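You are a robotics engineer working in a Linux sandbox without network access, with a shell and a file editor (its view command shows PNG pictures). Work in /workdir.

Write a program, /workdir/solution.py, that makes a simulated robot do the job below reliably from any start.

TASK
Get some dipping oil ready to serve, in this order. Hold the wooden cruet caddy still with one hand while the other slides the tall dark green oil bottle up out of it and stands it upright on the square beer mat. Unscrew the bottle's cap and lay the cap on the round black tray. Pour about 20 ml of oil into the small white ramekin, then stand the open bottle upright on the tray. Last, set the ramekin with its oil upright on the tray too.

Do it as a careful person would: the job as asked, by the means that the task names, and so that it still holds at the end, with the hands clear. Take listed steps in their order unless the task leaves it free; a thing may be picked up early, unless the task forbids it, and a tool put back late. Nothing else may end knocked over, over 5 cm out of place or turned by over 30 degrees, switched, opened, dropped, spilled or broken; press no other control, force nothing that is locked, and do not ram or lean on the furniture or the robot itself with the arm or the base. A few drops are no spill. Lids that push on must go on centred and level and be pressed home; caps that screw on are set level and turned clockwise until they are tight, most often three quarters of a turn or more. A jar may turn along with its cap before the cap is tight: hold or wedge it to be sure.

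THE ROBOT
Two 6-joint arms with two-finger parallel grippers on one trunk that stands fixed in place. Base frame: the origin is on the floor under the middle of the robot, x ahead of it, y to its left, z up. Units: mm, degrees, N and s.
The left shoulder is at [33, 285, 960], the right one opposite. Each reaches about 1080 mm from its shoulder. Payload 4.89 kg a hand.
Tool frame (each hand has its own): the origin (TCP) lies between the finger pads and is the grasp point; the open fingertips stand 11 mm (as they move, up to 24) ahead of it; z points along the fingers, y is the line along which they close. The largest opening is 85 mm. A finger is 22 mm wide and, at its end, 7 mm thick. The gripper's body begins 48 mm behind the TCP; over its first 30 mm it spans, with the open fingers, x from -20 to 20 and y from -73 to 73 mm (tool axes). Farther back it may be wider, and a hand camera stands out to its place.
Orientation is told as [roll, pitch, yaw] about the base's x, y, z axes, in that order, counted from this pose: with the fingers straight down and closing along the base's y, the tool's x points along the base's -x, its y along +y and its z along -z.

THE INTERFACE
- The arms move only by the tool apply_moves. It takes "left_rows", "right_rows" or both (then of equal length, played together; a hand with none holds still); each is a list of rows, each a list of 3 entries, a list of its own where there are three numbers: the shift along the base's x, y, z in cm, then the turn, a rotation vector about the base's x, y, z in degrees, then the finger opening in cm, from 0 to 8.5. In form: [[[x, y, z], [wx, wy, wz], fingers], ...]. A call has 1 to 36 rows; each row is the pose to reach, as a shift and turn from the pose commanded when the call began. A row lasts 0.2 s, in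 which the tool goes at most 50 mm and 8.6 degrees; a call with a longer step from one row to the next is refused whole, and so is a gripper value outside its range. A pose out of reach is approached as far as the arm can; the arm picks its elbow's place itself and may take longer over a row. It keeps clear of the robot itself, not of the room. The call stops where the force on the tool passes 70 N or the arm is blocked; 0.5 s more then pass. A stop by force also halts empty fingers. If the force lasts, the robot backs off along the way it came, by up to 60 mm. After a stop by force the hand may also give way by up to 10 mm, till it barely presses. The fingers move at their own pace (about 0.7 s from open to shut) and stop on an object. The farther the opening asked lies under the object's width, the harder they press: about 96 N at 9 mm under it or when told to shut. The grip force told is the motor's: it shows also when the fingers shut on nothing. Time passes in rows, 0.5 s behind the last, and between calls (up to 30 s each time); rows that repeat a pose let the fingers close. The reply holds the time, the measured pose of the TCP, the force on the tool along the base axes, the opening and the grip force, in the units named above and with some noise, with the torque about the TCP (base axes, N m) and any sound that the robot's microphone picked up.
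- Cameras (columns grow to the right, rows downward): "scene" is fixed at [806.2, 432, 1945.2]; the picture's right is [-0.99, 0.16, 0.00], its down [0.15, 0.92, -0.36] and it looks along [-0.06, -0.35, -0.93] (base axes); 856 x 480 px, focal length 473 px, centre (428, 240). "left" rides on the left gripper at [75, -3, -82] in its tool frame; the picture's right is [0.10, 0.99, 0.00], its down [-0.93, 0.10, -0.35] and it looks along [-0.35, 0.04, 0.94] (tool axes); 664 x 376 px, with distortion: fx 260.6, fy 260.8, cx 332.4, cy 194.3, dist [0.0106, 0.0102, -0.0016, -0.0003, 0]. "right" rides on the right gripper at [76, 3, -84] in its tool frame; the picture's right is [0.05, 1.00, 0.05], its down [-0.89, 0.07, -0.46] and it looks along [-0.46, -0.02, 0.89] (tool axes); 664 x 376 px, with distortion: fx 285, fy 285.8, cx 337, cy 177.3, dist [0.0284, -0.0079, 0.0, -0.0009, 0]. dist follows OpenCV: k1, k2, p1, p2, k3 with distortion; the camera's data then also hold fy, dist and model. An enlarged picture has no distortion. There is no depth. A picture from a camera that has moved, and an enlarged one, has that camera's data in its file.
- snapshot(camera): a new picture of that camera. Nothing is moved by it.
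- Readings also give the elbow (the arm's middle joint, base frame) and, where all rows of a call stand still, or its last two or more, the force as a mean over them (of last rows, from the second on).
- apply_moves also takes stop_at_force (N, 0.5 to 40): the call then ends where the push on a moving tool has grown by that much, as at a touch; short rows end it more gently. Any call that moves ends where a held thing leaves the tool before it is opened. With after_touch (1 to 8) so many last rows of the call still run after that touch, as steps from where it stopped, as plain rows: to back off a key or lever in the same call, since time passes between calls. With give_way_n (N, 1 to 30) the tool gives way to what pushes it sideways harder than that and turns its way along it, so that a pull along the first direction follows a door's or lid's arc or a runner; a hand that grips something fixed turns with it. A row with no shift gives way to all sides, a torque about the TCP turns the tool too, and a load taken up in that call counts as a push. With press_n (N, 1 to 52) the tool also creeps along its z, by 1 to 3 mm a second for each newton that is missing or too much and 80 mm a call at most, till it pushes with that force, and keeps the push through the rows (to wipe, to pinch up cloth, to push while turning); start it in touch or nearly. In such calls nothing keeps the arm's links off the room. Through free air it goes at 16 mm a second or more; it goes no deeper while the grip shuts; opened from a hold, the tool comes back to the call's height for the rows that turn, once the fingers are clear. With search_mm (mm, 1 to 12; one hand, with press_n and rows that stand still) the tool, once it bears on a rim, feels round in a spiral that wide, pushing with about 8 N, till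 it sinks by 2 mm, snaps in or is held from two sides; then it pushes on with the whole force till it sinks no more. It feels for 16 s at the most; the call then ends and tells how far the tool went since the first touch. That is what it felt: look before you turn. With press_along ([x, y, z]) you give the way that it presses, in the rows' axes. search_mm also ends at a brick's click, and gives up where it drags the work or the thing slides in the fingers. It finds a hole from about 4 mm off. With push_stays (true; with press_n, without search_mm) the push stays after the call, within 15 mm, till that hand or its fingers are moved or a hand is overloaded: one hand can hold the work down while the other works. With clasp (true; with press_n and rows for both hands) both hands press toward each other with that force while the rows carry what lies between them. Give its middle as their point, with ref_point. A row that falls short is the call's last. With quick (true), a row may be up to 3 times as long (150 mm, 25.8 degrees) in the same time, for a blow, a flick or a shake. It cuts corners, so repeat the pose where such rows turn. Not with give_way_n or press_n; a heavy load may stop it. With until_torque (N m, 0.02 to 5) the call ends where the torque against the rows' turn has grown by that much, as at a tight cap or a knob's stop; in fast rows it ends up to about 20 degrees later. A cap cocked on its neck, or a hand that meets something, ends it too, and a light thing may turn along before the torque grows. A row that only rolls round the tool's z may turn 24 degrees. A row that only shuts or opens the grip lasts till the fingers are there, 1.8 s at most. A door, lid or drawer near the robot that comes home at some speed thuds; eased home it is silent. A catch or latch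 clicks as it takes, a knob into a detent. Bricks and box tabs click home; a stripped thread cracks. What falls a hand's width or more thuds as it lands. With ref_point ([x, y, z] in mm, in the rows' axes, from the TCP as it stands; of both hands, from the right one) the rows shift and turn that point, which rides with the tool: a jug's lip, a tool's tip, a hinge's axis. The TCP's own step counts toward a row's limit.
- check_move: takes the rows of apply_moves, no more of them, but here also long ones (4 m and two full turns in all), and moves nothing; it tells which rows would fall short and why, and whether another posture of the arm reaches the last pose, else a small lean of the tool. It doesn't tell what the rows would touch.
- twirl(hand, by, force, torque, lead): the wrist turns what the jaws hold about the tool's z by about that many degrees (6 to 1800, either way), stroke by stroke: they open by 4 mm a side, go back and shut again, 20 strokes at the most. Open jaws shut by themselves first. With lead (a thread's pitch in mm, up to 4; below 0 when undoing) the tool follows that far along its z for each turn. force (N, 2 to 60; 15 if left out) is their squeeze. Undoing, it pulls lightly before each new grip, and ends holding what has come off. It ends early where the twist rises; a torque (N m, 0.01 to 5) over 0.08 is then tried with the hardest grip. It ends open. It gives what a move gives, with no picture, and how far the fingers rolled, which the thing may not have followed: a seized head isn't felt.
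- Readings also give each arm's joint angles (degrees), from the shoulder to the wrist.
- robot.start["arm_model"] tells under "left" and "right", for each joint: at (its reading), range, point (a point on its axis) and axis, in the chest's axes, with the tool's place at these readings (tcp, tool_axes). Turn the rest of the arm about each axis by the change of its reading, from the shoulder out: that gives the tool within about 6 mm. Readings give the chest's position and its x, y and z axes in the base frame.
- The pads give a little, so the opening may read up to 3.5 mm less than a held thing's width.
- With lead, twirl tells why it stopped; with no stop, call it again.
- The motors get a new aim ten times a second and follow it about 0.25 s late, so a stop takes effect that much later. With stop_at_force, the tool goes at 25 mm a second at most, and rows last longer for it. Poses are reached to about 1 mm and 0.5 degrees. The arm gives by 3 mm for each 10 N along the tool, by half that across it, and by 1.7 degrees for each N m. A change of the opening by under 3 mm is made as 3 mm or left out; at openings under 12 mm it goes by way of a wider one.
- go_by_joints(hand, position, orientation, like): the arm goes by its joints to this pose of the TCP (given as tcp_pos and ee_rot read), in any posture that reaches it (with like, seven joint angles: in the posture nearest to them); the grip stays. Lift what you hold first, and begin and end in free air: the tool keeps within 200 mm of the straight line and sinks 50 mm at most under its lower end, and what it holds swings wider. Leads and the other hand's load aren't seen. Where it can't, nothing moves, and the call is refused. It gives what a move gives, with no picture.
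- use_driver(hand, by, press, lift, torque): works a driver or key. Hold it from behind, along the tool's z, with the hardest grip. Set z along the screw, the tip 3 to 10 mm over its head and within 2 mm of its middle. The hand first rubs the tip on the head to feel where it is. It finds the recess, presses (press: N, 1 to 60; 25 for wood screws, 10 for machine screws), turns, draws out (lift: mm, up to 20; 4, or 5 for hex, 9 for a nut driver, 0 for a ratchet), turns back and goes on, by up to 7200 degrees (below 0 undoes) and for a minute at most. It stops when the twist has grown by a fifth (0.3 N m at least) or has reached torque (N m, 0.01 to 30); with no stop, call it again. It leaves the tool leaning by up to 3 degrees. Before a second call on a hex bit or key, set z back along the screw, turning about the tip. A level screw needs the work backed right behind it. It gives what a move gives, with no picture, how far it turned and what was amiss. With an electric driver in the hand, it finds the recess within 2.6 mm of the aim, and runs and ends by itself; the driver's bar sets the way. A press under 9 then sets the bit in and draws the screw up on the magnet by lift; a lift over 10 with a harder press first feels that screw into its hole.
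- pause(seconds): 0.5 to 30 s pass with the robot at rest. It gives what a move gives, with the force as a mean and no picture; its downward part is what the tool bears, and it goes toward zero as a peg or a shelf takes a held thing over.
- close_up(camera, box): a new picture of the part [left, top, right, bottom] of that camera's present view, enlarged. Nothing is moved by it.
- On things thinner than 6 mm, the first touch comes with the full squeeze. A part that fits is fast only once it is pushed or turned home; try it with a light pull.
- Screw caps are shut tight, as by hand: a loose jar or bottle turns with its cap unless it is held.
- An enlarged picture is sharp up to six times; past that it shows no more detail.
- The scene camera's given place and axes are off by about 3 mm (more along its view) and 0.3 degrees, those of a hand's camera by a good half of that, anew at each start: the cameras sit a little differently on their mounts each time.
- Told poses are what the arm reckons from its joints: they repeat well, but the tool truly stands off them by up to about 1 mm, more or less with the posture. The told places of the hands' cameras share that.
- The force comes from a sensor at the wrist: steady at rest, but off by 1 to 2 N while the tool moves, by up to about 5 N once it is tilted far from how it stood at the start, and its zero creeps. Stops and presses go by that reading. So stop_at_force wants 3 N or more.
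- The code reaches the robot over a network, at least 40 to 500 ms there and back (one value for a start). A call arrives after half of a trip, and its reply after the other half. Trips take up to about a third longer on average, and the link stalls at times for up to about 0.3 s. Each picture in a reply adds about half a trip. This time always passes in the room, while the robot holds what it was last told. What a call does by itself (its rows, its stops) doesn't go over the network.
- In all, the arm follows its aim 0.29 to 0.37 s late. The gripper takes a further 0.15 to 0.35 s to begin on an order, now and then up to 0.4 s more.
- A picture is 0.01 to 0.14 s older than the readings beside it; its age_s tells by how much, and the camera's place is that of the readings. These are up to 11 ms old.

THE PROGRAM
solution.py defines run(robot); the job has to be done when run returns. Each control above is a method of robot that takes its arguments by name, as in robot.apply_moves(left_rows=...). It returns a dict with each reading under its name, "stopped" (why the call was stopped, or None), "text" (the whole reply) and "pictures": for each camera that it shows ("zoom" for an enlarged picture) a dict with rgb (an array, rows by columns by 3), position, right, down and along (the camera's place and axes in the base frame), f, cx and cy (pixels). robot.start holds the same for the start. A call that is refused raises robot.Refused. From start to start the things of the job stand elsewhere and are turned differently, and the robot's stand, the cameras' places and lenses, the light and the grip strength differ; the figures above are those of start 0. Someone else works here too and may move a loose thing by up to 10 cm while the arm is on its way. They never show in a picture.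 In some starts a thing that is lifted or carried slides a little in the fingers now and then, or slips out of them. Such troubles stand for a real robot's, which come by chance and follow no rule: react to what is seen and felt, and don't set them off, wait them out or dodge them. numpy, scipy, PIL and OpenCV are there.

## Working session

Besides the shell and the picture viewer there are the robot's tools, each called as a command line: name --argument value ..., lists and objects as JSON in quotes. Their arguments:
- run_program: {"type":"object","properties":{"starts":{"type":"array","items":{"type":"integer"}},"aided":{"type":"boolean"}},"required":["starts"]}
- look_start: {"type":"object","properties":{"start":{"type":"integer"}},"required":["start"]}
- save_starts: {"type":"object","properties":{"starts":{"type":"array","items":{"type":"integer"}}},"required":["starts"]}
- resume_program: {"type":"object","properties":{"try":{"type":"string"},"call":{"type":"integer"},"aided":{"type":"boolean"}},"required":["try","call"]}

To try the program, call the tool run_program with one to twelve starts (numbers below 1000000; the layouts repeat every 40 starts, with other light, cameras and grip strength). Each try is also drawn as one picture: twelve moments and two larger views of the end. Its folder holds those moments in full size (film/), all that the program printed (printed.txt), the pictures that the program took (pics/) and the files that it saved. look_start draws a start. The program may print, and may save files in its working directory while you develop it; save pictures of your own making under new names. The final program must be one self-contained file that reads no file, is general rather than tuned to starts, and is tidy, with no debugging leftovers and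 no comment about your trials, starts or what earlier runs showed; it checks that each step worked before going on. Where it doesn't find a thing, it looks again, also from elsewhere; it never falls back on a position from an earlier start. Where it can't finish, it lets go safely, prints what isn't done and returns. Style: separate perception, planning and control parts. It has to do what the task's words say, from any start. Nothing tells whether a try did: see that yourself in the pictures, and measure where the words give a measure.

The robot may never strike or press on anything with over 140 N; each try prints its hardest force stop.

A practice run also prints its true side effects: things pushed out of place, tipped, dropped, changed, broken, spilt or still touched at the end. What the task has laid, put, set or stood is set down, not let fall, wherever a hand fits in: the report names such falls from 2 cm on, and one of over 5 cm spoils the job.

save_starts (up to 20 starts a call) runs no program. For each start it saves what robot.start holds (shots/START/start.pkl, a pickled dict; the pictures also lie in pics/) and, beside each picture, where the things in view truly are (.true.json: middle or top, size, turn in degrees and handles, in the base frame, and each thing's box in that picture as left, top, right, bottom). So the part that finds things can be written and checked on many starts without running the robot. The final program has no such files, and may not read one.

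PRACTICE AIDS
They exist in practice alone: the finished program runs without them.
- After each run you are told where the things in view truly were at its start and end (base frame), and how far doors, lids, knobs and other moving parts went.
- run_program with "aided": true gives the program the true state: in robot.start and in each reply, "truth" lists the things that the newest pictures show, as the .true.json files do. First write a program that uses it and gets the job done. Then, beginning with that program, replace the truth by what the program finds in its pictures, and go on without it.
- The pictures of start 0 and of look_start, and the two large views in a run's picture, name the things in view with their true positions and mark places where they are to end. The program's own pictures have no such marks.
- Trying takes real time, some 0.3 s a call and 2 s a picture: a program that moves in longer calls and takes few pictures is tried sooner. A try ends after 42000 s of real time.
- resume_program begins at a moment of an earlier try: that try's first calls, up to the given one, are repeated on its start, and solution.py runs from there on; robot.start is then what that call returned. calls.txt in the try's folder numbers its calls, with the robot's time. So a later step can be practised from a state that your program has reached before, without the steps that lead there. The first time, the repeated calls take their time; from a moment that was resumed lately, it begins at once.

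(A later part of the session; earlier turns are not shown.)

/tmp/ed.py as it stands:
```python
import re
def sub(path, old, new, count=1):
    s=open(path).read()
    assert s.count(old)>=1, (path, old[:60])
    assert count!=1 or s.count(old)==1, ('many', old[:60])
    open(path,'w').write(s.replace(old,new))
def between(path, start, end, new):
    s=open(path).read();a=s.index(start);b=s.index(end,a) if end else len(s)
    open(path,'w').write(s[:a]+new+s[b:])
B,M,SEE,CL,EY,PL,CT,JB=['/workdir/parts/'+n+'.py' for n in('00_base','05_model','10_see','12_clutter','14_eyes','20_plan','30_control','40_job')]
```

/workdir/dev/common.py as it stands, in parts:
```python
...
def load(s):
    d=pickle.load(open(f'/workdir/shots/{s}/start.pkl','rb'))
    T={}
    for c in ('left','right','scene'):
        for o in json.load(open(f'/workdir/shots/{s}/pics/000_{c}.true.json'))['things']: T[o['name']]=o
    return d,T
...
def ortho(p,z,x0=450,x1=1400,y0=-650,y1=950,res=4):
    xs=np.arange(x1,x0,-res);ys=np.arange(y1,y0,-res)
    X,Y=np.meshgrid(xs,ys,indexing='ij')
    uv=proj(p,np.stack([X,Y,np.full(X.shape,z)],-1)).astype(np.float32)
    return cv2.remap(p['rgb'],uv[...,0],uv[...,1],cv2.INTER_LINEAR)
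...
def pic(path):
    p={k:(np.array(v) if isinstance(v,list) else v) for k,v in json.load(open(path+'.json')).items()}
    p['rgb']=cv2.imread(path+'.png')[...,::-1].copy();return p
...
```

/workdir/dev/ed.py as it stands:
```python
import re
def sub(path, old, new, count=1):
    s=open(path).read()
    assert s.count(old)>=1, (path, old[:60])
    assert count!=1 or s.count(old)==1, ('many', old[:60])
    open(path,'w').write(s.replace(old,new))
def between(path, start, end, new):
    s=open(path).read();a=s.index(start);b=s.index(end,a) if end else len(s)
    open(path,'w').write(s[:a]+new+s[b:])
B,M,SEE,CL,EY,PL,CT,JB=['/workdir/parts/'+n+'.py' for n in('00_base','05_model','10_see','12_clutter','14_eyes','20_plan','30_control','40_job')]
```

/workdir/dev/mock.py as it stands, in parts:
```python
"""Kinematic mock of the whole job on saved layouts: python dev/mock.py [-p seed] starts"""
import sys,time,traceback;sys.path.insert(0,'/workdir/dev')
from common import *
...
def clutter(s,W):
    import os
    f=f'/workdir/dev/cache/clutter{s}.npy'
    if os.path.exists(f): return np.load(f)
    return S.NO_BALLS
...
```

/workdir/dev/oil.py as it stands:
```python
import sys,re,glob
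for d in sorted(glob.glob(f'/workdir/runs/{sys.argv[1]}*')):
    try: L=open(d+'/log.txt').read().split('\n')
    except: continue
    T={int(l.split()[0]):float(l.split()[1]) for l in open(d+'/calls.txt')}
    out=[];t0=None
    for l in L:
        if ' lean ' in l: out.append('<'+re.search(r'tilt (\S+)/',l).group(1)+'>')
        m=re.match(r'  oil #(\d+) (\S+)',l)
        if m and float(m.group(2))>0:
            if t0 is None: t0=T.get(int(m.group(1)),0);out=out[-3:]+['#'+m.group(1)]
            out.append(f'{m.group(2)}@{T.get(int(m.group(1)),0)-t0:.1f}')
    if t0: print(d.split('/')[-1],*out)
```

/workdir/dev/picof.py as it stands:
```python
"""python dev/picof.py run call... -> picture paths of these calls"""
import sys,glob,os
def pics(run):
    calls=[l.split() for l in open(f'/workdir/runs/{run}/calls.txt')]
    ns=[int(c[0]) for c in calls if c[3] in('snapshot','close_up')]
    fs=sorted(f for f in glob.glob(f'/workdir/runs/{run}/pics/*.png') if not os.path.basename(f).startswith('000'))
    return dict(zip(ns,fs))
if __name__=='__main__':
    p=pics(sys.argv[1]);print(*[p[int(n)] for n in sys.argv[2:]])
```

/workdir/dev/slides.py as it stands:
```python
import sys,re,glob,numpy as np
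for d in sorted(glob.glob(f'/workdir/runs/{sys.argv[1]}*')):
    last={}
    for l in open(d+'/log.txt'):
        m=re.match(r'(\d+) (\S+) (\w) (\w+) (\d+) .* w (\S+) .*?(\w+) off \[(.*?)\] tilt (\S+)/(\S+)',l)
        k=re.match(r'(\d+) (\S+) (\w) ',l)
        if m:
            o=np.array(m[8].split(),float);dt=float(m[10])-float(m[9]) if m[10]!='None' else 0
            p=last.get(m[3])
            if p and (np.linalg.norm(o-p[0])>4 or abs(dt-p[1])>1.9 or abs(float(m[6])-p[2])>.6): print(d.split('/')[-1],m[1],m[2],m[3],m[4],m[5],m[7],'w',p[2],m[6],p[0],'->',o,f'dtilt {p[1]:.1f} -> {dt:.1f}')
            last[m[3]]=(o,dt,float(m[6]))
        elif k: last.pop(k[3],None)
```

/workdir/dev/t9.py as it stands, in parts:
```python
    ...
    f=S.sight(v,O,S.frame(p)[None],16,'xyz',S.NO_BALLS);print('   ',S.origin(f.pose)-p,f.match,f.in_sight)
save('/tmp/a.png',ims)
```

```bash
cd /workdir && sed -n '/== stand the bottle on the beer/,/^30 /p;/== leave/,/^68 /p' runs/013_start69/log.txt | grep -v MOVED | cut -c1-200; grep -A6 -B8 '#51 MOVED tall' runs/013_start73/log.txt | cut -c1-250; grep -B7 '#172 MOVED' runs/013_start7/log.txt | cut -c1-290
```

```text
== stand the bottle on the beer mat
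21 49.2 r travel 13 [ 419.8   -4.7 1222.9] F [ 0.5 -0.2  0. ] M [0.01, 0.06, 0.06] w 85.2   
22 53.5 l travel 17 [836.7 452.4 872.8] F [ 0.3 -0.1  0.1] M [-0.01, 0.0, 0.0] w 26.8   
  see caddy s#23:0.73/0.93 r#24:0.67/0.83 2 [881.7 386.8 743.1] err [ 3.7 -0.2 -2.9] sd [2.9 2.5 2. ]
25 57.1 l reach_in 10 [854.4 458.2 831.4] F [ 0.1 -0.1  0. ] M [-0.02, -0.02, -0.01] w 26.4   
26 58.9 l set_fingers 2 [854.1 458.8 831.4] F [-0.7  2.3  0.2] M [-0.02, 0.07, 0.04] w 7.9   
27 62.1 l take 12 [888.8 431.8 831.4] F [ 0.8 -1.5  0. ] M [-0.02, -0.69, 0.29] w 7.9   caddy off [ 14.7 -32.6  -2.9] tilt 0.0/0
28 63.9 l set_fingers 2 [887.9 431.3 832.3] F [-0.6 -0.3 -0.2] M [0.05, -0.12, 0.02] w 27.1   
29 65.4 l release 4 [871.4 440.6 872.3] F [-0.1 -1.  -0.5] M [0.12, -0.07, 0.06] w 27.1   
  see caddy r#30:0.80/0.91 s#31:0.64/0.85 2 [857.3 362.2 743.4] err [ 2.3 -0.8 -2.6] sd [2.7 2.4 2.4]
32 71.8 l travel 16 [733.2 411.5 955.5] F [-0.5 -0.4 -1. ] M [0.01, -0.22, 0.02] w 27.1   
33 73.3 l set_fingers 2 [733.3 411.7 955.5] F [-0.2 -0.2 -1.2] M [-0.02, -0.21, 0.0] w 34.0   
  see caddy r#34:0.78/0.91 l#35:0.75/0.66 2 [857.  362.6 742.4] err [ 2.  -0.4 -3.6] sd [2.6 2.1 2.3]
36 77.3 l reach_in 12 [775.6 400.7 920.8] F [-0.6 -0.5 -0.3] M [0.04, -0.16, 0.05] w 34.0   
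37 79.3 l set_fingers 2 [775.6 401.1 920.7] F [-0.7  1.  -0.4] M [0.06, -0.19, 0.11] w 8.8   
38 83.3 r travel 15 [ 795.3  278.6 1014.2] F [ 0.2 -1.6  1. ] M [-0.04, 0.1, 0.27] w 46.0   
  see bottle r#39:0.84/1.00 1 [843.8 326.2 752.3] err [ 0.8 -0.8 -1.2] sd [3.  2.7 2.5]
40 87.0 r reach_in 14 [839.1 320.7 993.7] F [ 0.1 -0.4  1. ] M [-0.1, 0.11, 0.13] w 46.4   
41 88.7 r set_fingers 2 [839.1 320.7 993.8] F [-0.1 -0.2  1.3] M [-0.07, 0.12, 0.16] w 21.6   
42 93.7 r take 21 [ 798.4  240.6 1098.3] F [ 0.6 -1.1 -4.6] M [-0.09, 0.17, 0.24] w 21.6   bottle off [ 1.4  0.1 -0.9] tilt 0.2/0
  see mat s#43:1.00/1.00 l#44:1.00/1.00 2 [914.6 -29.1 743.7] err [ 1.6 -1.1 -1.5] sd [2.3 2.5 1.8]
45 97.1 r travel 12 [ 907.6  -27.9 1022.9] F [ 1.4  0.2 -7.3] M [0.0, -0.09, 0.01] w 21.6   bottle off [ 0.7 -0.1 -0.4] tilt 0.2/0
  see mat l#46:1.00/1.00 s#47:1.00/0.79 2 [914.5 -28.5 744. ] err [ 1.5 -0.5 -1.2] sd [2.1 2.4 2.1]
48 98.4 r put 1 [ 907.   -27.7 1021.4] F [ 1.3  0.7 -6.8] M [-0.02, -0.04, -0.05] w 21.6   bottle off [ 1.1  0.1 -0.9] tilt 0.2/0
49 102.0 r lower 25 [907.1 -26.9 987.3] F [ 2.5 -0.2 -3.9] M [-0.08, -0.2, -0.01] w 21.6 stopped in row 15 (right hand): the force on the tool changed by as much as was asked; the commanded pose now  
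50 103.7 r set_fingers 2 [907.2 -27.  987.3] F [ 2.   0.1 -0.8] M [0.02, 0.01, -0.01] w 45.6   
51 105.4 r release 5 [ 847.2  -16.  1009.2] F [ 2.3  0.3 -1. ] M [0.02, -0.02, -0.03] w 45.6   
52 107.2 l set_fingers 2 [775.7 400.7 920.6] F [-0.6 -0.7 -0.7] M [0.06, -0.22, 0.08] w 34.4   
53 108.9 l release 5 [733.9 413.2 953.9] F [-0.1 -0.3 -0.8] M [0.01, -0.18, 0.01] w 34.4   
  see bottle l#54:0.95/0.88 r#55:0.92/0.61 2 [914.3 -29.7 746.4] err [ 2.3 -0.7 -1.1] sd [2.4 1.9 2.4]
  see mat l#56:0.98/0.83 s#57:1.00/0.81 2 [914.3 -28.2 744.2] err [ 1.3 -0.2 -1. ] sd [2.1 2.4 2.2]
== leave the caddy in its place
== leave the caddy in its place
58 114.3 r travel 17 [ 419.6   -4.9 1223.6] F [ 1.  -1.   0.4] M [0.1, 0.15, 0.12] w 45.6   
58 114.3 r travel 17 [ 419.6   -4.9 1223.6] F [ 1.  -1.   0.4] M [0.1, 0.15, 0.12] w 45.6   
59 116.4 r set_fingers 2 [ 419.6   -4.8 1223.7] F [ 0.8 -1.1  0.4] M [0.11, 0.12, 0.12] w 85.2   
59 116.4 r set_fingers 2 [ 419.6   -4.8 1223.7] F [ 0.8 -1.1  0.4] M [0.11, 0.12, 0.12] w 85.2   
60 120.6 l travel 17 [755.3 336.4 872.7] F [0.3 0.2 0.4] M [-0.12, 0.04, 0.0] w 27.6   
60 120.6 l travel 17 [755.3 336.4 872.7] F [0.3 0.2 0.4] M [-0.12, 0.04, 0.0] w 27.6   
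  see caddy s#61:0.80/1.00 l#62:0.79/0.58 2 [856.5 362.8 741.9] err [ 1.5 -0.2 -4.1] sd [2.5 2.4 2.6]
  see caddy s#61:0.80/1.00 l#62:0.79/0.58 2 [856.5 362.8 741.9] err [ 1.5 -0.2 -4.1] sd [2.5 2.4 2.6]
63 124.2 l reach_in 10 [763.  352.9 830.1] F [ 0.6 -0.4  0. ] M [-0.01, 0.05, 0.04] w 27.6   
63 124.2 l reach_in 10 [763.  352.9 830.1] F [ 0.6 -0.4  0. ] M [-0.01, 0.05, 0.04] w 27.6   
64 126.2 l set_fingers 2 [762.9 353.1 830. ] F [ 0.4 -0.2  0.1] M [0.16, 0.08, -0.04] w 7.9   
64 126.2 l set_fingers 2 [762.9 353.1 830. ] F [ 0.4 -0.2  0.1] M [0.16, 0.08, -0.04] w 7.9   
65 129.3 l take 12 [824.  314.5 838.3] F [14.7 -4.1 13.8] M [-0.35, 1.26, -1.42] w 8.4  {'the left forearm leant on something, up to 27 N': ''} caddy off [-37.2  23.7  -8.1] tilt 0.0/3
65 129.3 l take 12 [824.  314.5 838.3] F [14.7 -4.1 13.8] M [-0.35, 1.26, -1.42] w 8.4  {'the left forearm leant on something, up to 27 N': ''} caddy off [-37.2  23.7  -8.1] tilt 0.0/3
!! Trying to leave the caddy in its place: the left hand did not arrive (it fell short)
!! Trying to leave the caddy in its place: the left hand did not arrive (it fell short)
66 137.3 l travel 28 [911.9 420.7 853.8] F [-0.4 -0.8 -6.3] M [0.65, 0.03, 0.07] w 7.9  {'the left forearm leant on something, up to 35 N': ''} caddy off [  2.4  42.9 -39.1] tilt 0.0/17
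66 137.3 l travel 28 [911.9 420.7 853.8] F [-0.4 -0.8 -6.3] M [0.65, 0.03, 0.07] w 7.9  {'the left forearm leant on something, up to 35 N': ''} caddy off [  2.4  42.9 -39.1] tilt 0.0/17
!! Trying to leave the caddy in its place: the left hand did not arrive (it fell short)
!! Trying to leave the caddy in its place: the left hand did not arrive (it fell short)
67 138.9 l travel 2 [915.8 419.6 862. ] F [-0.6 -0.9 -6.4] M [0.65, -0.03, 0.07] w 7.9   caddy off [  4.3  46.  -46.1] tilt 0.0/17
67 138.9 l travel 2 [915.8 419.6 862. ] F [-0.6 -0.9 -6.4] M [0.65, -0.03, 0.07] w 7.9   caddy off [  4.3  46.  -46.1] tilt 0.0/17
68 140.6 l set_fingers 2 [915.7 419.7 862.1] F [-0.6 -0.5 -0.4] M [0.07, -0.15, 0.04] w 27.1   caddy off [-0.1 89.4 -4.1] tilt 0.0/0
68 140.6 l set_fingers 2 [915.7 419.7 862.1] F [-0.6 -0.5 -0.4] M [0.07, -0.15, 0.04] w 27.1   caddy off [-0.1 89.4 -4.1] tilt 0.0/0
!! Trying to leave the caddy in its place: the caddy slipped out of the left hand
69 141.7 l set_fingers 2 [915.7 419.6 862. ] F [-0.1 -0.7 -0.2] M [0.08, -0.08, 0.04] w 27.1   
70 143.3 l release 4 [888.5 432.6 895.8] F [-0.4 -1.1 -0.8] M [0.1, -0.18, 0.09] w 27.1   
  see caddy r#71:0.79/1.00 s#72:0.81/1.00 2 [940.3 323.6 742.2] err [ 3.3 -0.4 -3.8] sd [4.3 3.8 2.3]
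73 148.2 l travel 15 [861.2 336.8 871.1] F [1.4 0.8 0.1] M [-0.16, 0.17, 0.05] w 27.1   
  see caddy s#74:0.72/0.94 1 [939.4 323.1 742.6] err [ 2.4 -0.9 -3.4] sd [3.5 3.3 3. ]
75 151.3 l reach_in 10 [868.1 352.8 831.6] F [1.  0.1 0.7] M [-0.12, 0.12, 0.05] w 27.1   
76 153.2 l set_fingers 2 [869.2 353.  831.7] F [0.2 2.3 2.7] M [-0.61, 0.5, 0.09] w 7.9   
77 157.5 l take 13 [853.  456.7 831.7] F [ 0.3 -0.8 -1.8] M [0.14, -0.08, -0.03] w 7.9   caddy off [-80.2  30.6  -3.4] tilt 0.0/0
78 159.9 l set_fingers 2 [852.4 456.9 832.4] F [ 0.3 -0.5 -0.1] M [0.04, 0.0, 0.01] w 27.1   
79 161.4 l release 4 [835.4 451.1 873.3] F [ 0.4  0.3 -0.7] M [-0.06, -0.03, -0.03] w 27.1   
  see caddy r#80:0.74/0.98 s#81:0.79/0.93 2 [883.3 385.9 743.2] err [ 2.3 -0.1 -2.8] sd [3.  2.7 3. ]
== unscrew the cap
82 166.5 l travel 17 [ 499.   515.5 1223.2] F [-0.4 -0.7 -0.7] M [0.07, -0.13, 0.03] w 27.1   
83 168.4 l set_fingers 2 [ 498.9  515.3 1223.2] F [-0.5 -0.5 -0.6] M [0.06, -0.14, 0.03] w 85.2   
84 172.9 r travel 18 [844.3 -23.3 900.2] F [ 1.  -0.1 -0.9] M [0.01, -0.05, 0.07] w 85.2   
  see bottle r#85:0.96/0.67 1 [913.9 -30.1 746.3] err [ 1.9 -1.1 -1.2] sd [2.9 1.8 3.1]
86 177.0 r reach_in 16 [911.  -30.2 867.1] F [ 1.5  0.5 -0.7] M [-0.02, 0.01, -0.02] w 85.2   
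87 178.9 r set_fingers 2 [910.7 -29.7 867.5] F [ 1.5  0.9 -1. ] M [-0.04, -0.02, -0.01] w 52.0   
88 180.4 r take 4 [911.8 -29.9 903. ] F [ 1.6  0.2 -7.2] M [0.0, -0.09, 0.0] w 52.0   bottle off [ 0.4  1.  -0.8] tilt 0.1/1
89 183.4 r travel 11 [661.5  31.6 894.3] F [ 1.5 -0.5 -6. ] M [0.05, 0.05, 0.17] w 52.0   bottle off [ 0.3  0.9 -1.5] tilt 0.2/1
90 187.2 l travel 15 [ 663.7   30.9 1142.6] F [0.  0.1 0.3] M [-0.03, 0.02, 0.02] w 54.4   
  see cap l#91:1.00/1.00 1 [ 664.9   29.8 1065.2] err [ 0.9  0.8 -3.8] sd [2.4 2.1 2.5]
92 190.3 l reach_in 11 [ 665.7   30.5 1092.3] F [-0.4  0.1  0.5] M [-0.02, -0.04, 0.02] w 54.4   
93 215.0 l unscrew 0 [ 665.3   29.9 1101.2] F [ 0.4  0.  -0.1] M [-0.01, 0.08, 0.02] w 26.8 it has come off its thread and is still held {'fingers rolled': -330.0, 'strokes': 3} 
94 216.9 l unscrew_cap 6 [ 664.6   30.1 1146.2] F [ 0.2  0.1 -0.7] M [-0.02, 0.03, 0.01] w 26.8   cap off [-0.9  0.  -2.8] tilt 1.1/1
95 220.1 l unscrew_cap 12 [ 664.7   29.9 1146.2] F [0.1 0.  0. ] M [-0.01, 0.02, 0.03] w 26.8   cap off [-1.7  0.5 -2.8] tilt 1.1/2
== lay the cap on the tray
  see tray s#96:0.75/1.00 1 [715.5 775.5 743.5] err [ 5.5  0.5 -2. ] sd [4.3 4.  2.1]
97 228.7 l travel 28 [715.6 668.9 810.4] F [ 0.1 -0.5  0.1] M [0.05, 0.02, 0.02] w 26.8   cap off [-1.9 -0.4 -5.6] tilt 0.2/2
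  see tray s#98:0.76/0.82 1 [715.2 775.3 743.6] err [ 5.2  0.3 -1.9] sd [4.  3.7 2.9]
99 229.9 l put 1 [715.9 668.7 811.4] F [-0.2 -0.6 -0.3] M [0.07, -0.02, 0.02] w 26.8   cap off [-1.7 -0.1 -5.6] tilt 0.3/1
100 233.9 l lower 25 [715.4 667.7 773.1] F [-0.4 -0.4  1.3] M [0.07, 0.01, 0.02] w 26.8 stopped in row 17 (left hand): the force on the tool changed by as much as was asked; the commanded pose now l  
101 235.6 l set_fingers 2 [715.5 667.7 773. ] F [-0.1 -0.1  0.6] M [0.01, -0.01, 0.02] w 54.0   
102 237.2 l release 4 [715.5 668.8 822.8] F [-0.1  0.  -0.4] M [-0.01, 0.0, 0.01] w 54.0   
  see cap l#103:1.00/1.00 s#104:1.00/0.44 2 [715.4 668.  746.9] err [ 0.4  1.  -2.1] sd [1.6 1.8 2.4]
  see tray s#105:0.68/0.79 l#106:0.81/0.36 2 [713.1 775.9 742.9] err [ 2.1  0.9 -2.6] sd [3.5 3.4 3. ]
== pour the oil
107 241.6 l travel 14 [ 499.8  515.4 1223.3] F [-0.1 -0.5 -0.6] M [0.07, -0.1, 0.03] w 54.0   
108 243.3 l set_fingers 2 [ 500.   515.4 1223.4] F [-0.3 -0.3 -0.6] M [0.04, -0.12, 0.02] w 84.8   
  see ramekin l#109:1.00/1.00 s#110:1.00/1.00 2 [645.8 130.3 743.7] err [ 0.8 -0.7 -2.3] sd [2.3 2.4 1.9]
111 247.0 r travel 10 [638.5  -2.9 888.8] F [ 2.1  0.7 -6.9] M [0.02, 0.03, -0.04] w 52.0   bottle off [ 0.8 -0.  -1. ] tilt 40.0/40
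112 250.6 l travel 14 [664.3 202.6 888.2] F [-1.4 -0.6 -0.1] M [0.14, -0.13, 0.16] w 84.8   
113 252.8 r lean 7 [677.9 -42.6 863.1] F [ 1.1  0.4 -6.3] M [0.05, 0.03, 0.01] w 52.0   bottle off [ 0.6  0.5 -1.2] tilt 59.7/59
  see ramekin l#114:1.00/1.00 s#115:0.98/0.87 2 [645.3 130.  744.3] err [ 0.3 -1.  -1.7] sd [1.7 1.9 1.8]
  oil #116 0.0
117 255.6 r lean 8 [691.6 -50.1 851.6] F [ 1.8  0.5 -5.4] M [0.06, 0.21, -0.01] w 52.0   bottle off [ 1.1  0.1 -1.2] tilt 67.4/67
  oil #118 0.0
119 257.9 r lean 7 [704.3 -52.7 841.6] F [ 0.9  0.1 -6.5] M [0.08, 0.0, 0.04] w 52.0   bottle off [ 0.6  0.4 -1.2] tilt 72.2/72
  oil #120 0.0
121 260.2 r lean 7 [714.4 -53.2 834.3] F [ 1.   0.1 -5.9] M [0.07, 0.11, 0.04] w 52.0   bottle off [ 0.7  0.1 -1.6] tilt 76.3/76
  oil #122 0.0
123 262.4 r lean 7 [720.  -52.4 829. ] F [ 0.9  0.2 -6.6] M [0.05, 0.0, 0.02] w 52.0   bottle off [ 0.7  0.6 -0.7] tilt 79.4/79
  oil #124 0.0
125 264.5 r lean 6 [723.9 -52.1 826.4] F [ 1.4  0.7 -6.2] M [0.02, 0.07, -0.04] w 52.0   bottle off [ 1.   0.7 -1.6] tilt 80.6/80
  oil #126 0.0
127 266.6 r lean 6 [726.5 -51.7 825.2] F [ 1.3  0.8 -5.6] M [0.0, 0.14, -0.05] w 52.0   bottle off [ 0.9  0.5 -1.3] tilt 81.5/81
  oil #128 0.0
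129 268.7 r lean 6 [727.9 -50.6 822.4] F [ 0.7  0.1 -6. ] M [0.06, 0.05, 0.05] w 52.0   bottle off [ 1.2  0.7 -1.4] tilt 82.3/82
  oil #130 0.0
131 270.8 r lean 6 [730.7 -50.8 821.8] F [ 1.3 -0.5 -6.8] M [0.1, 0.0, 0.1] w 52.0   bottle off [ 1.  -0.3 -0.8] tilt 82.9/83
  oil #132 0.0
133 272.9 r lean 6 [731.  -50.9 820.2] F [ 1.1 -0.1 -6.9] M [0.07, -0.02, 0.07] w 52.0   bottle off [ 1.1  1.  -0.7] tilt 83.7/84
  oil #134 0.0
135 274.9 r lean 6 [732.9 -49.8 818.5] F [ 1.5  0.4 -5.9] M [0.04, 0.12, 0.01] w 52.0   bottle off [ 1.1 -0.1 -0.8] tilt 84.3/84
  oil #136 0.0
137 277.0 r lean 6 [733.4 -49.2 817.8] F [ 1.8 -0.2 -5.9] M [0.08, 0.15, 0.09] w 52.0   bottle off [ 0.7  1.1 -1. ] tilt 84.4/84
  oil #138 0.0
139 279.1 r lean 6 [735.9 -48.9 817.3] F [ 1.   0.5 -6.4] M [0.02, 0.01, 0.0] w 52.0   bottle off [ 0.5  0.1 -0.9] tilt 85.4/85
  oil #140 0.0
141 281.2 r lean 6 [736.8 -48.2 815.1] F [ 1.3  0.3 -6.1] M [0.03, 0.09, 0.02] w 52.0   bottle off [ 1.1  0.3 -1.5] tilt 85.9/86
  oil #142 0.0
143 283.3 r lean 6 [737.8 -47.6 814.8] F [ 1.5 -0.2 -6.3] M [0.07, 0.07, 0.08] w 52.0   bottle off [ 0.9  0.  -1. ] tilt 86.4/86
  oil #144 0.0
145 285.4 r lean 6 [739.2 -46.5 813.7] F [ 1.2 -0.5 -6.2] M [0.09, 0.07, 0.12] w 52.0   bottle off [ 1.1  0.3 -1.1] tilt 86.7/87
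  oil #146 0.0
147 287.4 r lean 6 [740.6 -46.3 815.3] F [ 1.4  0.6 -6. ] M [-0.01, 0.11, -0.01] w 52.0   bottle off [ 0.8  0.6 -0.6] tilt 87.7/88
  oil #148 0.0
149 289.6 r lean 6 [742.6 -46.5 817.5] F [ 0.9  0.  -6.6] M [0.05, -0.01, 0.06] w 52.0   bottle off [ 0.7  0.3 -1.2] tilt 87.6/87
  oil #150 0.0
151 291.6 r lean 6 [743.7 -44.8 819.2] F [ 1.5  0.6 -6.6] M [-0.01, 0.04, -0.01] w 52.0   bottle off [ 1.1  0.1 -0.7] tilt 88.8/89
  oil #152 0.0
153 293.7 r lean 6 [744.3 -44.2 820.4] F [ 0.6  0.3 -7.3] M [0.0, -0.12, 0.02] w 52.0   bottle off [ 1.  -0.1 -1.3] tilt 88.8/89
  oil #154 0.0
155 295.8 r lean 6 [746.8 -43.9 823. ] F [ 1.2  0.3 -6.7] M [0.0, 0.0, 0.0] w 52.0   bottle off [ 0.6  0.3 -0.8] tilt 89.8/90
  oil #156 0.0
157 297.9 r lean 6 [747.1 -42.9 825. ] F [ 1.1  0.  -7. ] M [0.02, -0.05, 0.05] w 52.0   bottle off [ 0.6  0.5 -0.9] tilt 90.0/90
  oil #158 0.0
159 300.0 r lean 6 [749.  -41.2 826.5] F [ 1.  -0.3 -6.8] M [0.04, -0.03, 0.08] w 52.0   bottle off [ 1.3  0.  -0.8] tilt 90.9/91
  oil #160 0.4
  oil #161 1.3
  oil #162 3.3
  oil #163 4.8
  oil #164 6.4
  oil #165 7.3
  oil #166 8.2
  oil #167 8.4
  oil #168 8.4
169 306.9 r lean 6 [750.5 -41.2 828. ] F [ 0.8  0.2 -7. ] M [-0.01, -0.09, 0.03] w 52.0   bottle off [ 1.3  0.7 -0.5] tilt 90.9/91
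  oil #170 11.8
  oil #171 13.0
  oil #172 13.1
  oil #173 12.9
174 311.0 r lean 6 [751.4 -40.1 830.1] F [ 1.1  0.1 -6. ] M [0.0, 0.04, 0.04] w 52.0   bottle off [ 1.1  0.2 -0.9] tilt 91.9/92
  oil #175 16.5
  oil #176 18.9
177 314.4 r lean 10 [733.1 -49.4 818.4] F [ 1.7 -0.2 -5.7] M [0.07, 0.15, 0.08] w 52.0   bottle off [ 1.1  0.2 -1.5] tilt 84.7/85
  oil #178 22.7
179 318.5 r lean 16 [638.5  -3.2 889.8] F [ 1.3  0.1 -6.1] M [0.07, 0.03, 0.04] w 52.0   bottle off [ 0.5 -0.2 -1.2] tilt 40.0/40
== stand the bottle on the tray
  see tray s#180:0.76/1.00 1 [713.4 775.8 743. ] err [ 2.4  0.8 -2.5] sd [3.5 3.4 3.5]
181 322.7 l travel 14 [ 500.   515.6 1224. ] F [-0.3 -0.6 -0.4] M [0.08, -0.12, 0.04] w 84.8   
182 325.6 r travel 11 [725.4   0.4 900.4] F [ 1.7  0.3 -6.1] M [0.0, 0.02, 0.03] w 52.0   bottle off [ 1.2  0.4 -1.4] tilt 0.1/1
183 329.2 r lower 25 [725.1   0.1 865.8] F [ 2.3  0.2 -4.1] M [0.02, -0.04, 0.08] w 52.0 stopped in row 15 (right hand): the force on the tool changed by as much as was asked; the commanded pose now  
184 330.9 r set_fingers 2 [725.1   0.1 865.8] F [ 1.3  0.9 -0.9] M [-0.03, -0.03, -0.05] w 85.2   
185 332.8 r release 6 [657.   -0.4 897.3] F [ 1.1  0.6 -1. ] M [-0.01, -0.04, -0.01] w 85.2   
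186 336.7 r travel 14 [ 419.4   -4.  1343.9] F [ 0.7 -0.3  0.2] M [0.02, 0.11, 0.06] w 85.2   
187 340.8 l travel 17 [658.1  11.7 896.1] F [-0.2  0.2 -0.7] M [-0.02, -0.21, -0.06] w 84.8   
  see bottle l#188:0.98/0.71 r#189:0.95/0.74 2 [728.2   0.6 743.3] err [ 2.2 -0.4 -2.2] sd [2.8 1.6 2.8]
190 345.1 l reach_in 16 [726.1   1.8 865.3] F [-0.6 -0.5 -1.1] M [-0.01, -0.28, 0.03] w 84.8   
191 347.0 l set_fingers 2 [726.2   1.5 865.4] F [-0.3 -0.9  2.2] M [0.06, -0.18, -0.01] w 53.2   
192 348.6 l take 4 [725.5   1.6 899.6] F [ 0.1  0.1 -7.4] M [-0.04, -0.33, -0.05] w 53.2   bottle off [ 3.1 -0.1 -1.2] tilt 0.4/0
193 356.7 l travel 32 [792.7 726.2 905.7] F [ 1.7  1.1 -6.1] M [-0.1, 0.0, 0.05] w 53.2   bottle off [ 2.9  0.3 -1.1] tilt 0.3/1
  see tray s#194:0.75/0.85 l#195:0.95/0.39 2 [713.3 776.2 743.3] err [ 2.3  1.2 -2.2] sd [3.4 3.4 3.5]
196 358.1 l put 1 [793.3 727.4 904.8] F [ 2.   0.9 -5.8] M [-0.12, 0.04, 0.09] w 53.2   bottle off [ 3.4 -0.1 -2. ] tilt 0.3/1
197 361.9 l lower 25 [793.5 726.9 869.1] F [ 2.1  1.3 -3.4] M [-0.16, 0.0, 0.04] w 53.2 stopped in row 16 (left hand): the force on the tool changed by as much as was asked; the commanded pose now l  
198 363.6 l set_fingers 2 [793.4 726.9 869.1] F [ 2.   1.6 -0.1] M [-0.19, 0.06, 0.06] w 85.2   
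199 365.5 l release 6 [753.  672.  901.2] F [ 2.3  1.5 -0.9] M [-0.12, 0.02, 0.07] w 85.2   
  see bottle l#200:0.98/0.71 r#201:0.88/0.42 2 [794.8 729.3 748.3] err [ 1.8  3.3 -1.2] sd [2.1 2.1 2.7]
  see tray s#202:0.81/0.81 l#203:0.97/0.45 2 [712.7 776.5 743.5] err [ 1.7  1.5 -2. ] sd [3.2 3.3 3.3]
== set the ramekin on the tray
  see tray s#204:0.84/0.81 l#205:0.93/0.45 2 [712.4 776.7 743.7] err [ 1.4  1.7 -1.8] sd [3.1 3.3 3.2]
  see ramekin r#206:1.00/1.00 s#207:1.00/1.00 2 [645.3 129.7 744.8] err [ 0.3 -1.3 -1.2] sd [2.1 2.1 2.3]
208 375.6 l travel 27 [691.  121.9 844. ] F [-0.2  0.1 -0.1] M [0.01, 0.02, 0.04] w 31.6   
  see ramekin l#209:0.98/0.92 r#210:1.00/0.94 2 [645.1 129.6 744.7] err [ 0.1 -1.4 -1.3] sd [1.6 1.6 1.7]
211 378.9 l reach_in 11 [682.3 108.5 795.3] F [-0.4  0.2  0.3] M [0.03, -0.02, 0.06] w 31.6   
212 380.8 l set_fingers 2 [682.  108.5 796.3] F [-1.6 -0.7  2.6] M [0.22, 0.28, 0.14] w 7.2   
213 382.3 l take 4 [682.  109.5 830.9] F [-0.8  0.4 -2.1] M [-0.05, -0.07, 0.07] w 7.2   ramekin off [-1.1 -1.7  3.3] tilt 0.4/3
214 391.5 l travel 36 [648.3 627.1 861. ] F [ 0.6 -0.8 -2.3] M [0.08, 0.15, 0.03] w 6.8   ramekin off [-3.4 -1.9  4.5] tilt 0.3/6
215 394.6 l travel 12 [643.6 749.2 836.2] F [ 1.2  0.2 -2. ] M [-0.13, 0.23, 0.06] w 6.5   ramekin off [-4.  -2.3  4.7] tilt 0.2/8
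  see tray s#216:0.69/0.85 r#217:0.75/0.78 2 [710.7 774.4 741.7] err [-0.3 -0.6 -3.8] sd [3.  3.2 3.3]
218 396.1 l put 1 [641.6 746.  833.7] F [ 0.9  0.7 -2.3] M [-0.19, 0.21, 0.08] w 6.5   ramekin off [-4.4 -1.7  5.5] tilt 0.2/8
219 398.3 l lower 25 [641.6 745.9 811. ] F [ 0.7  0.6 -1. ] M [-0.24, 0.15, 0.05] w 6.5 stopped in row 8 (left hand): the force on the tool changed by as much as was asked; the commanded pose now li  
220 399.4 l lower 20 [641.4 746.  811. ] F [ 0.2  0.9 -0.7] M [-0.23, 0.08, 0.06] w 6.5 stopped in row 3 (left hand): the force on the tool changed by as much as was asked; the commanded pose now li  
221 401.4 l set_fingers 2 [641.4 746.  811. ] F [0.6 0.9 0.5] M [-0.19, 0.11, 0.07] w 31.9   
222 402.9 l release 4 [650.6 733.  858.6] F [1.  1.  0.3] M [-0.18, 0.15, 0.06] w 31.9   
  see ramekin l#223:0.98/0.92 r#224:1.00/0.84 2 [670.  776.  747.7] err [ 1.  -1.  -1.3] sd [1.6 1.7 1.7]
  see tray s#225:0.69/0.85 r#226:NONE l#227:0.90/0.43 2 [710.5 774.7 742.6] err [-0.5 -0.3 -2.9] sd [3.  3.  3.2]
== take the hands away
228 409.2 l travel 23 [ 500.2  515.7 1222.9] F [-0.3 -0.4 -0.2] M [0.05, -0.08, 0.03] w 31.9   
229 411.0 l set_fingers 2 [ 500.2  515.7 1222.9] F [-0.4 -0.5 -0.1] M [0.06, -0.1, 0.03] w 85.2   
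!! Done, with about 23 ml of oil in the ramekin.
```

```bash
cd /workdir
mkdir -p dev/cache; for d in runs/011_* runs/013_*; do n=${d##*start}; cp $d/clutter.npy dev/cache/clutter$((n%40)).npy; done
cat > dev/t11.py <<'E'
import sys;sys.path.insert(0,'/workdir/dev')
from common import *
from picof import pics
ims=[]
for run in sys.argv[1:]:
    f=[p for p in pics(run).values() if 'scene' in p][1];p=pic(f[:-4]);c=np.load(f'runs/{run}/clutter.npy');z=c[:,2].min()
    im=(255*(ortho(p,z,400,1400,-700,1000,3.4)/255)**.7).astype(np.uint8);H={}
    for x,y,h,_ in c: H[x,y]=max(H.get((x,y),0),h-z)
    for (x,y),h in H.items(): cv2.circle(im,(int((1000-y)/3.4),int((1400-x)/3.4)),1,(255,0,0) if h>250 else (255,160,0) if h>150 else (0,255,0) if h>80 else (0,160,255),-1)
    cv2.putText(im,run,(3,14),0,.5,(255,255,255));ims.append(im)
while len(ims)%3: ims.append(0*ims[0])
cv2.imwrite('/tmp/a.png',np.vstack([np.hstack(ims[i:i+3]) for i in range(0,len(ims),3)])[...,::-1])
E
python dev/t11.py $(cd runs; ls -d 013_*)
```

```text
(no output)
```

View /tmp/a.png

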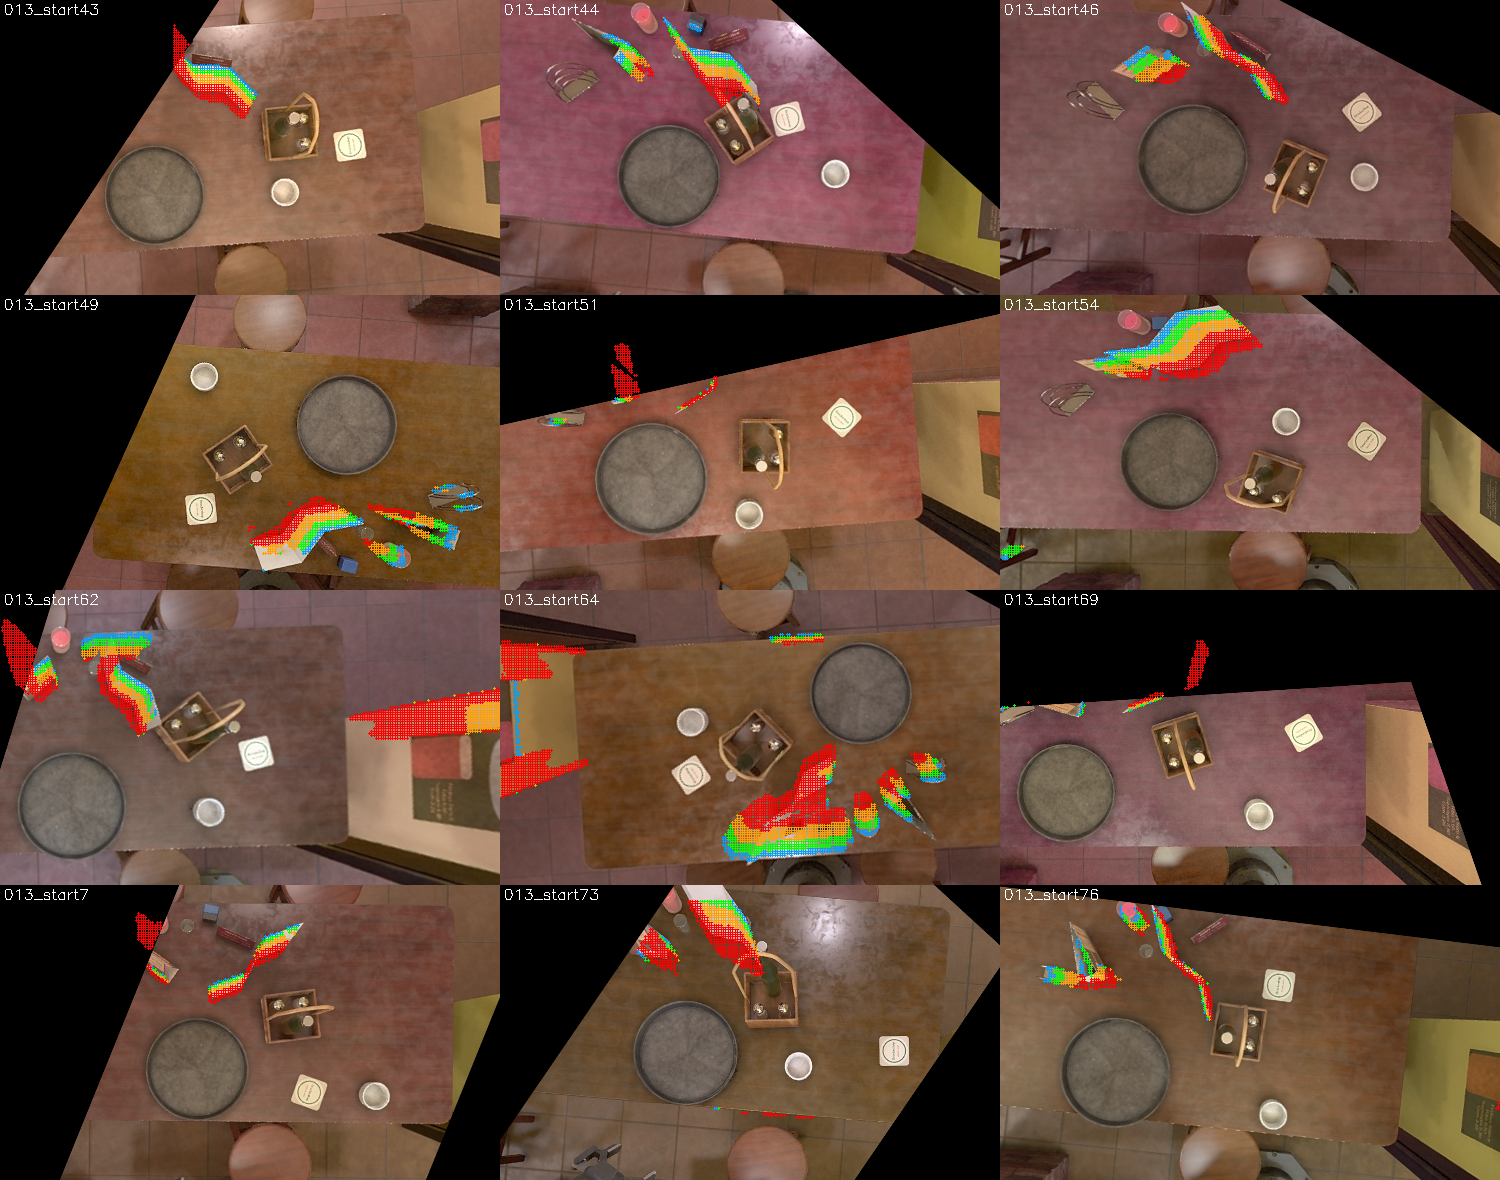

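```bash
cd /workdir && ls && wc -l parts/*.py dev/*.py
```

```text
dev
parts
pics
runs
shots
solution.py
start0
   173 parts/00_base.py
   201 parts/05_model.py
   317 parts/10_see.py
    58 parts/12_clutter.py
   231 parts/14_eyes.py
   510 parts/20_plan.py
   121 parts/30_control.py
   349 parts/40_job.py
    49 dev/common.py
    16 dev/dump.py
    10 dev/ed.py
    24 dev/explib.py
    62 dev/hook.py
    85 dev/mock.py
    11 dev/mont.py
    13 dev/oil.py
     9 dev/picof.py
    12 dev/slides.py
  1960 dev/sol.py
    12 dev/t1.py
    17 dev/t10.py
    12 dev/t11.py
    20 dev/t2.py
    16 dev/t3.py
    14 dev/t4.py
    19 dev/t5.py
    18 dev/t6.py
    17 dev/t7.py
    25 dev/t8.py
    17 dev/t9.py
  4398 total
```

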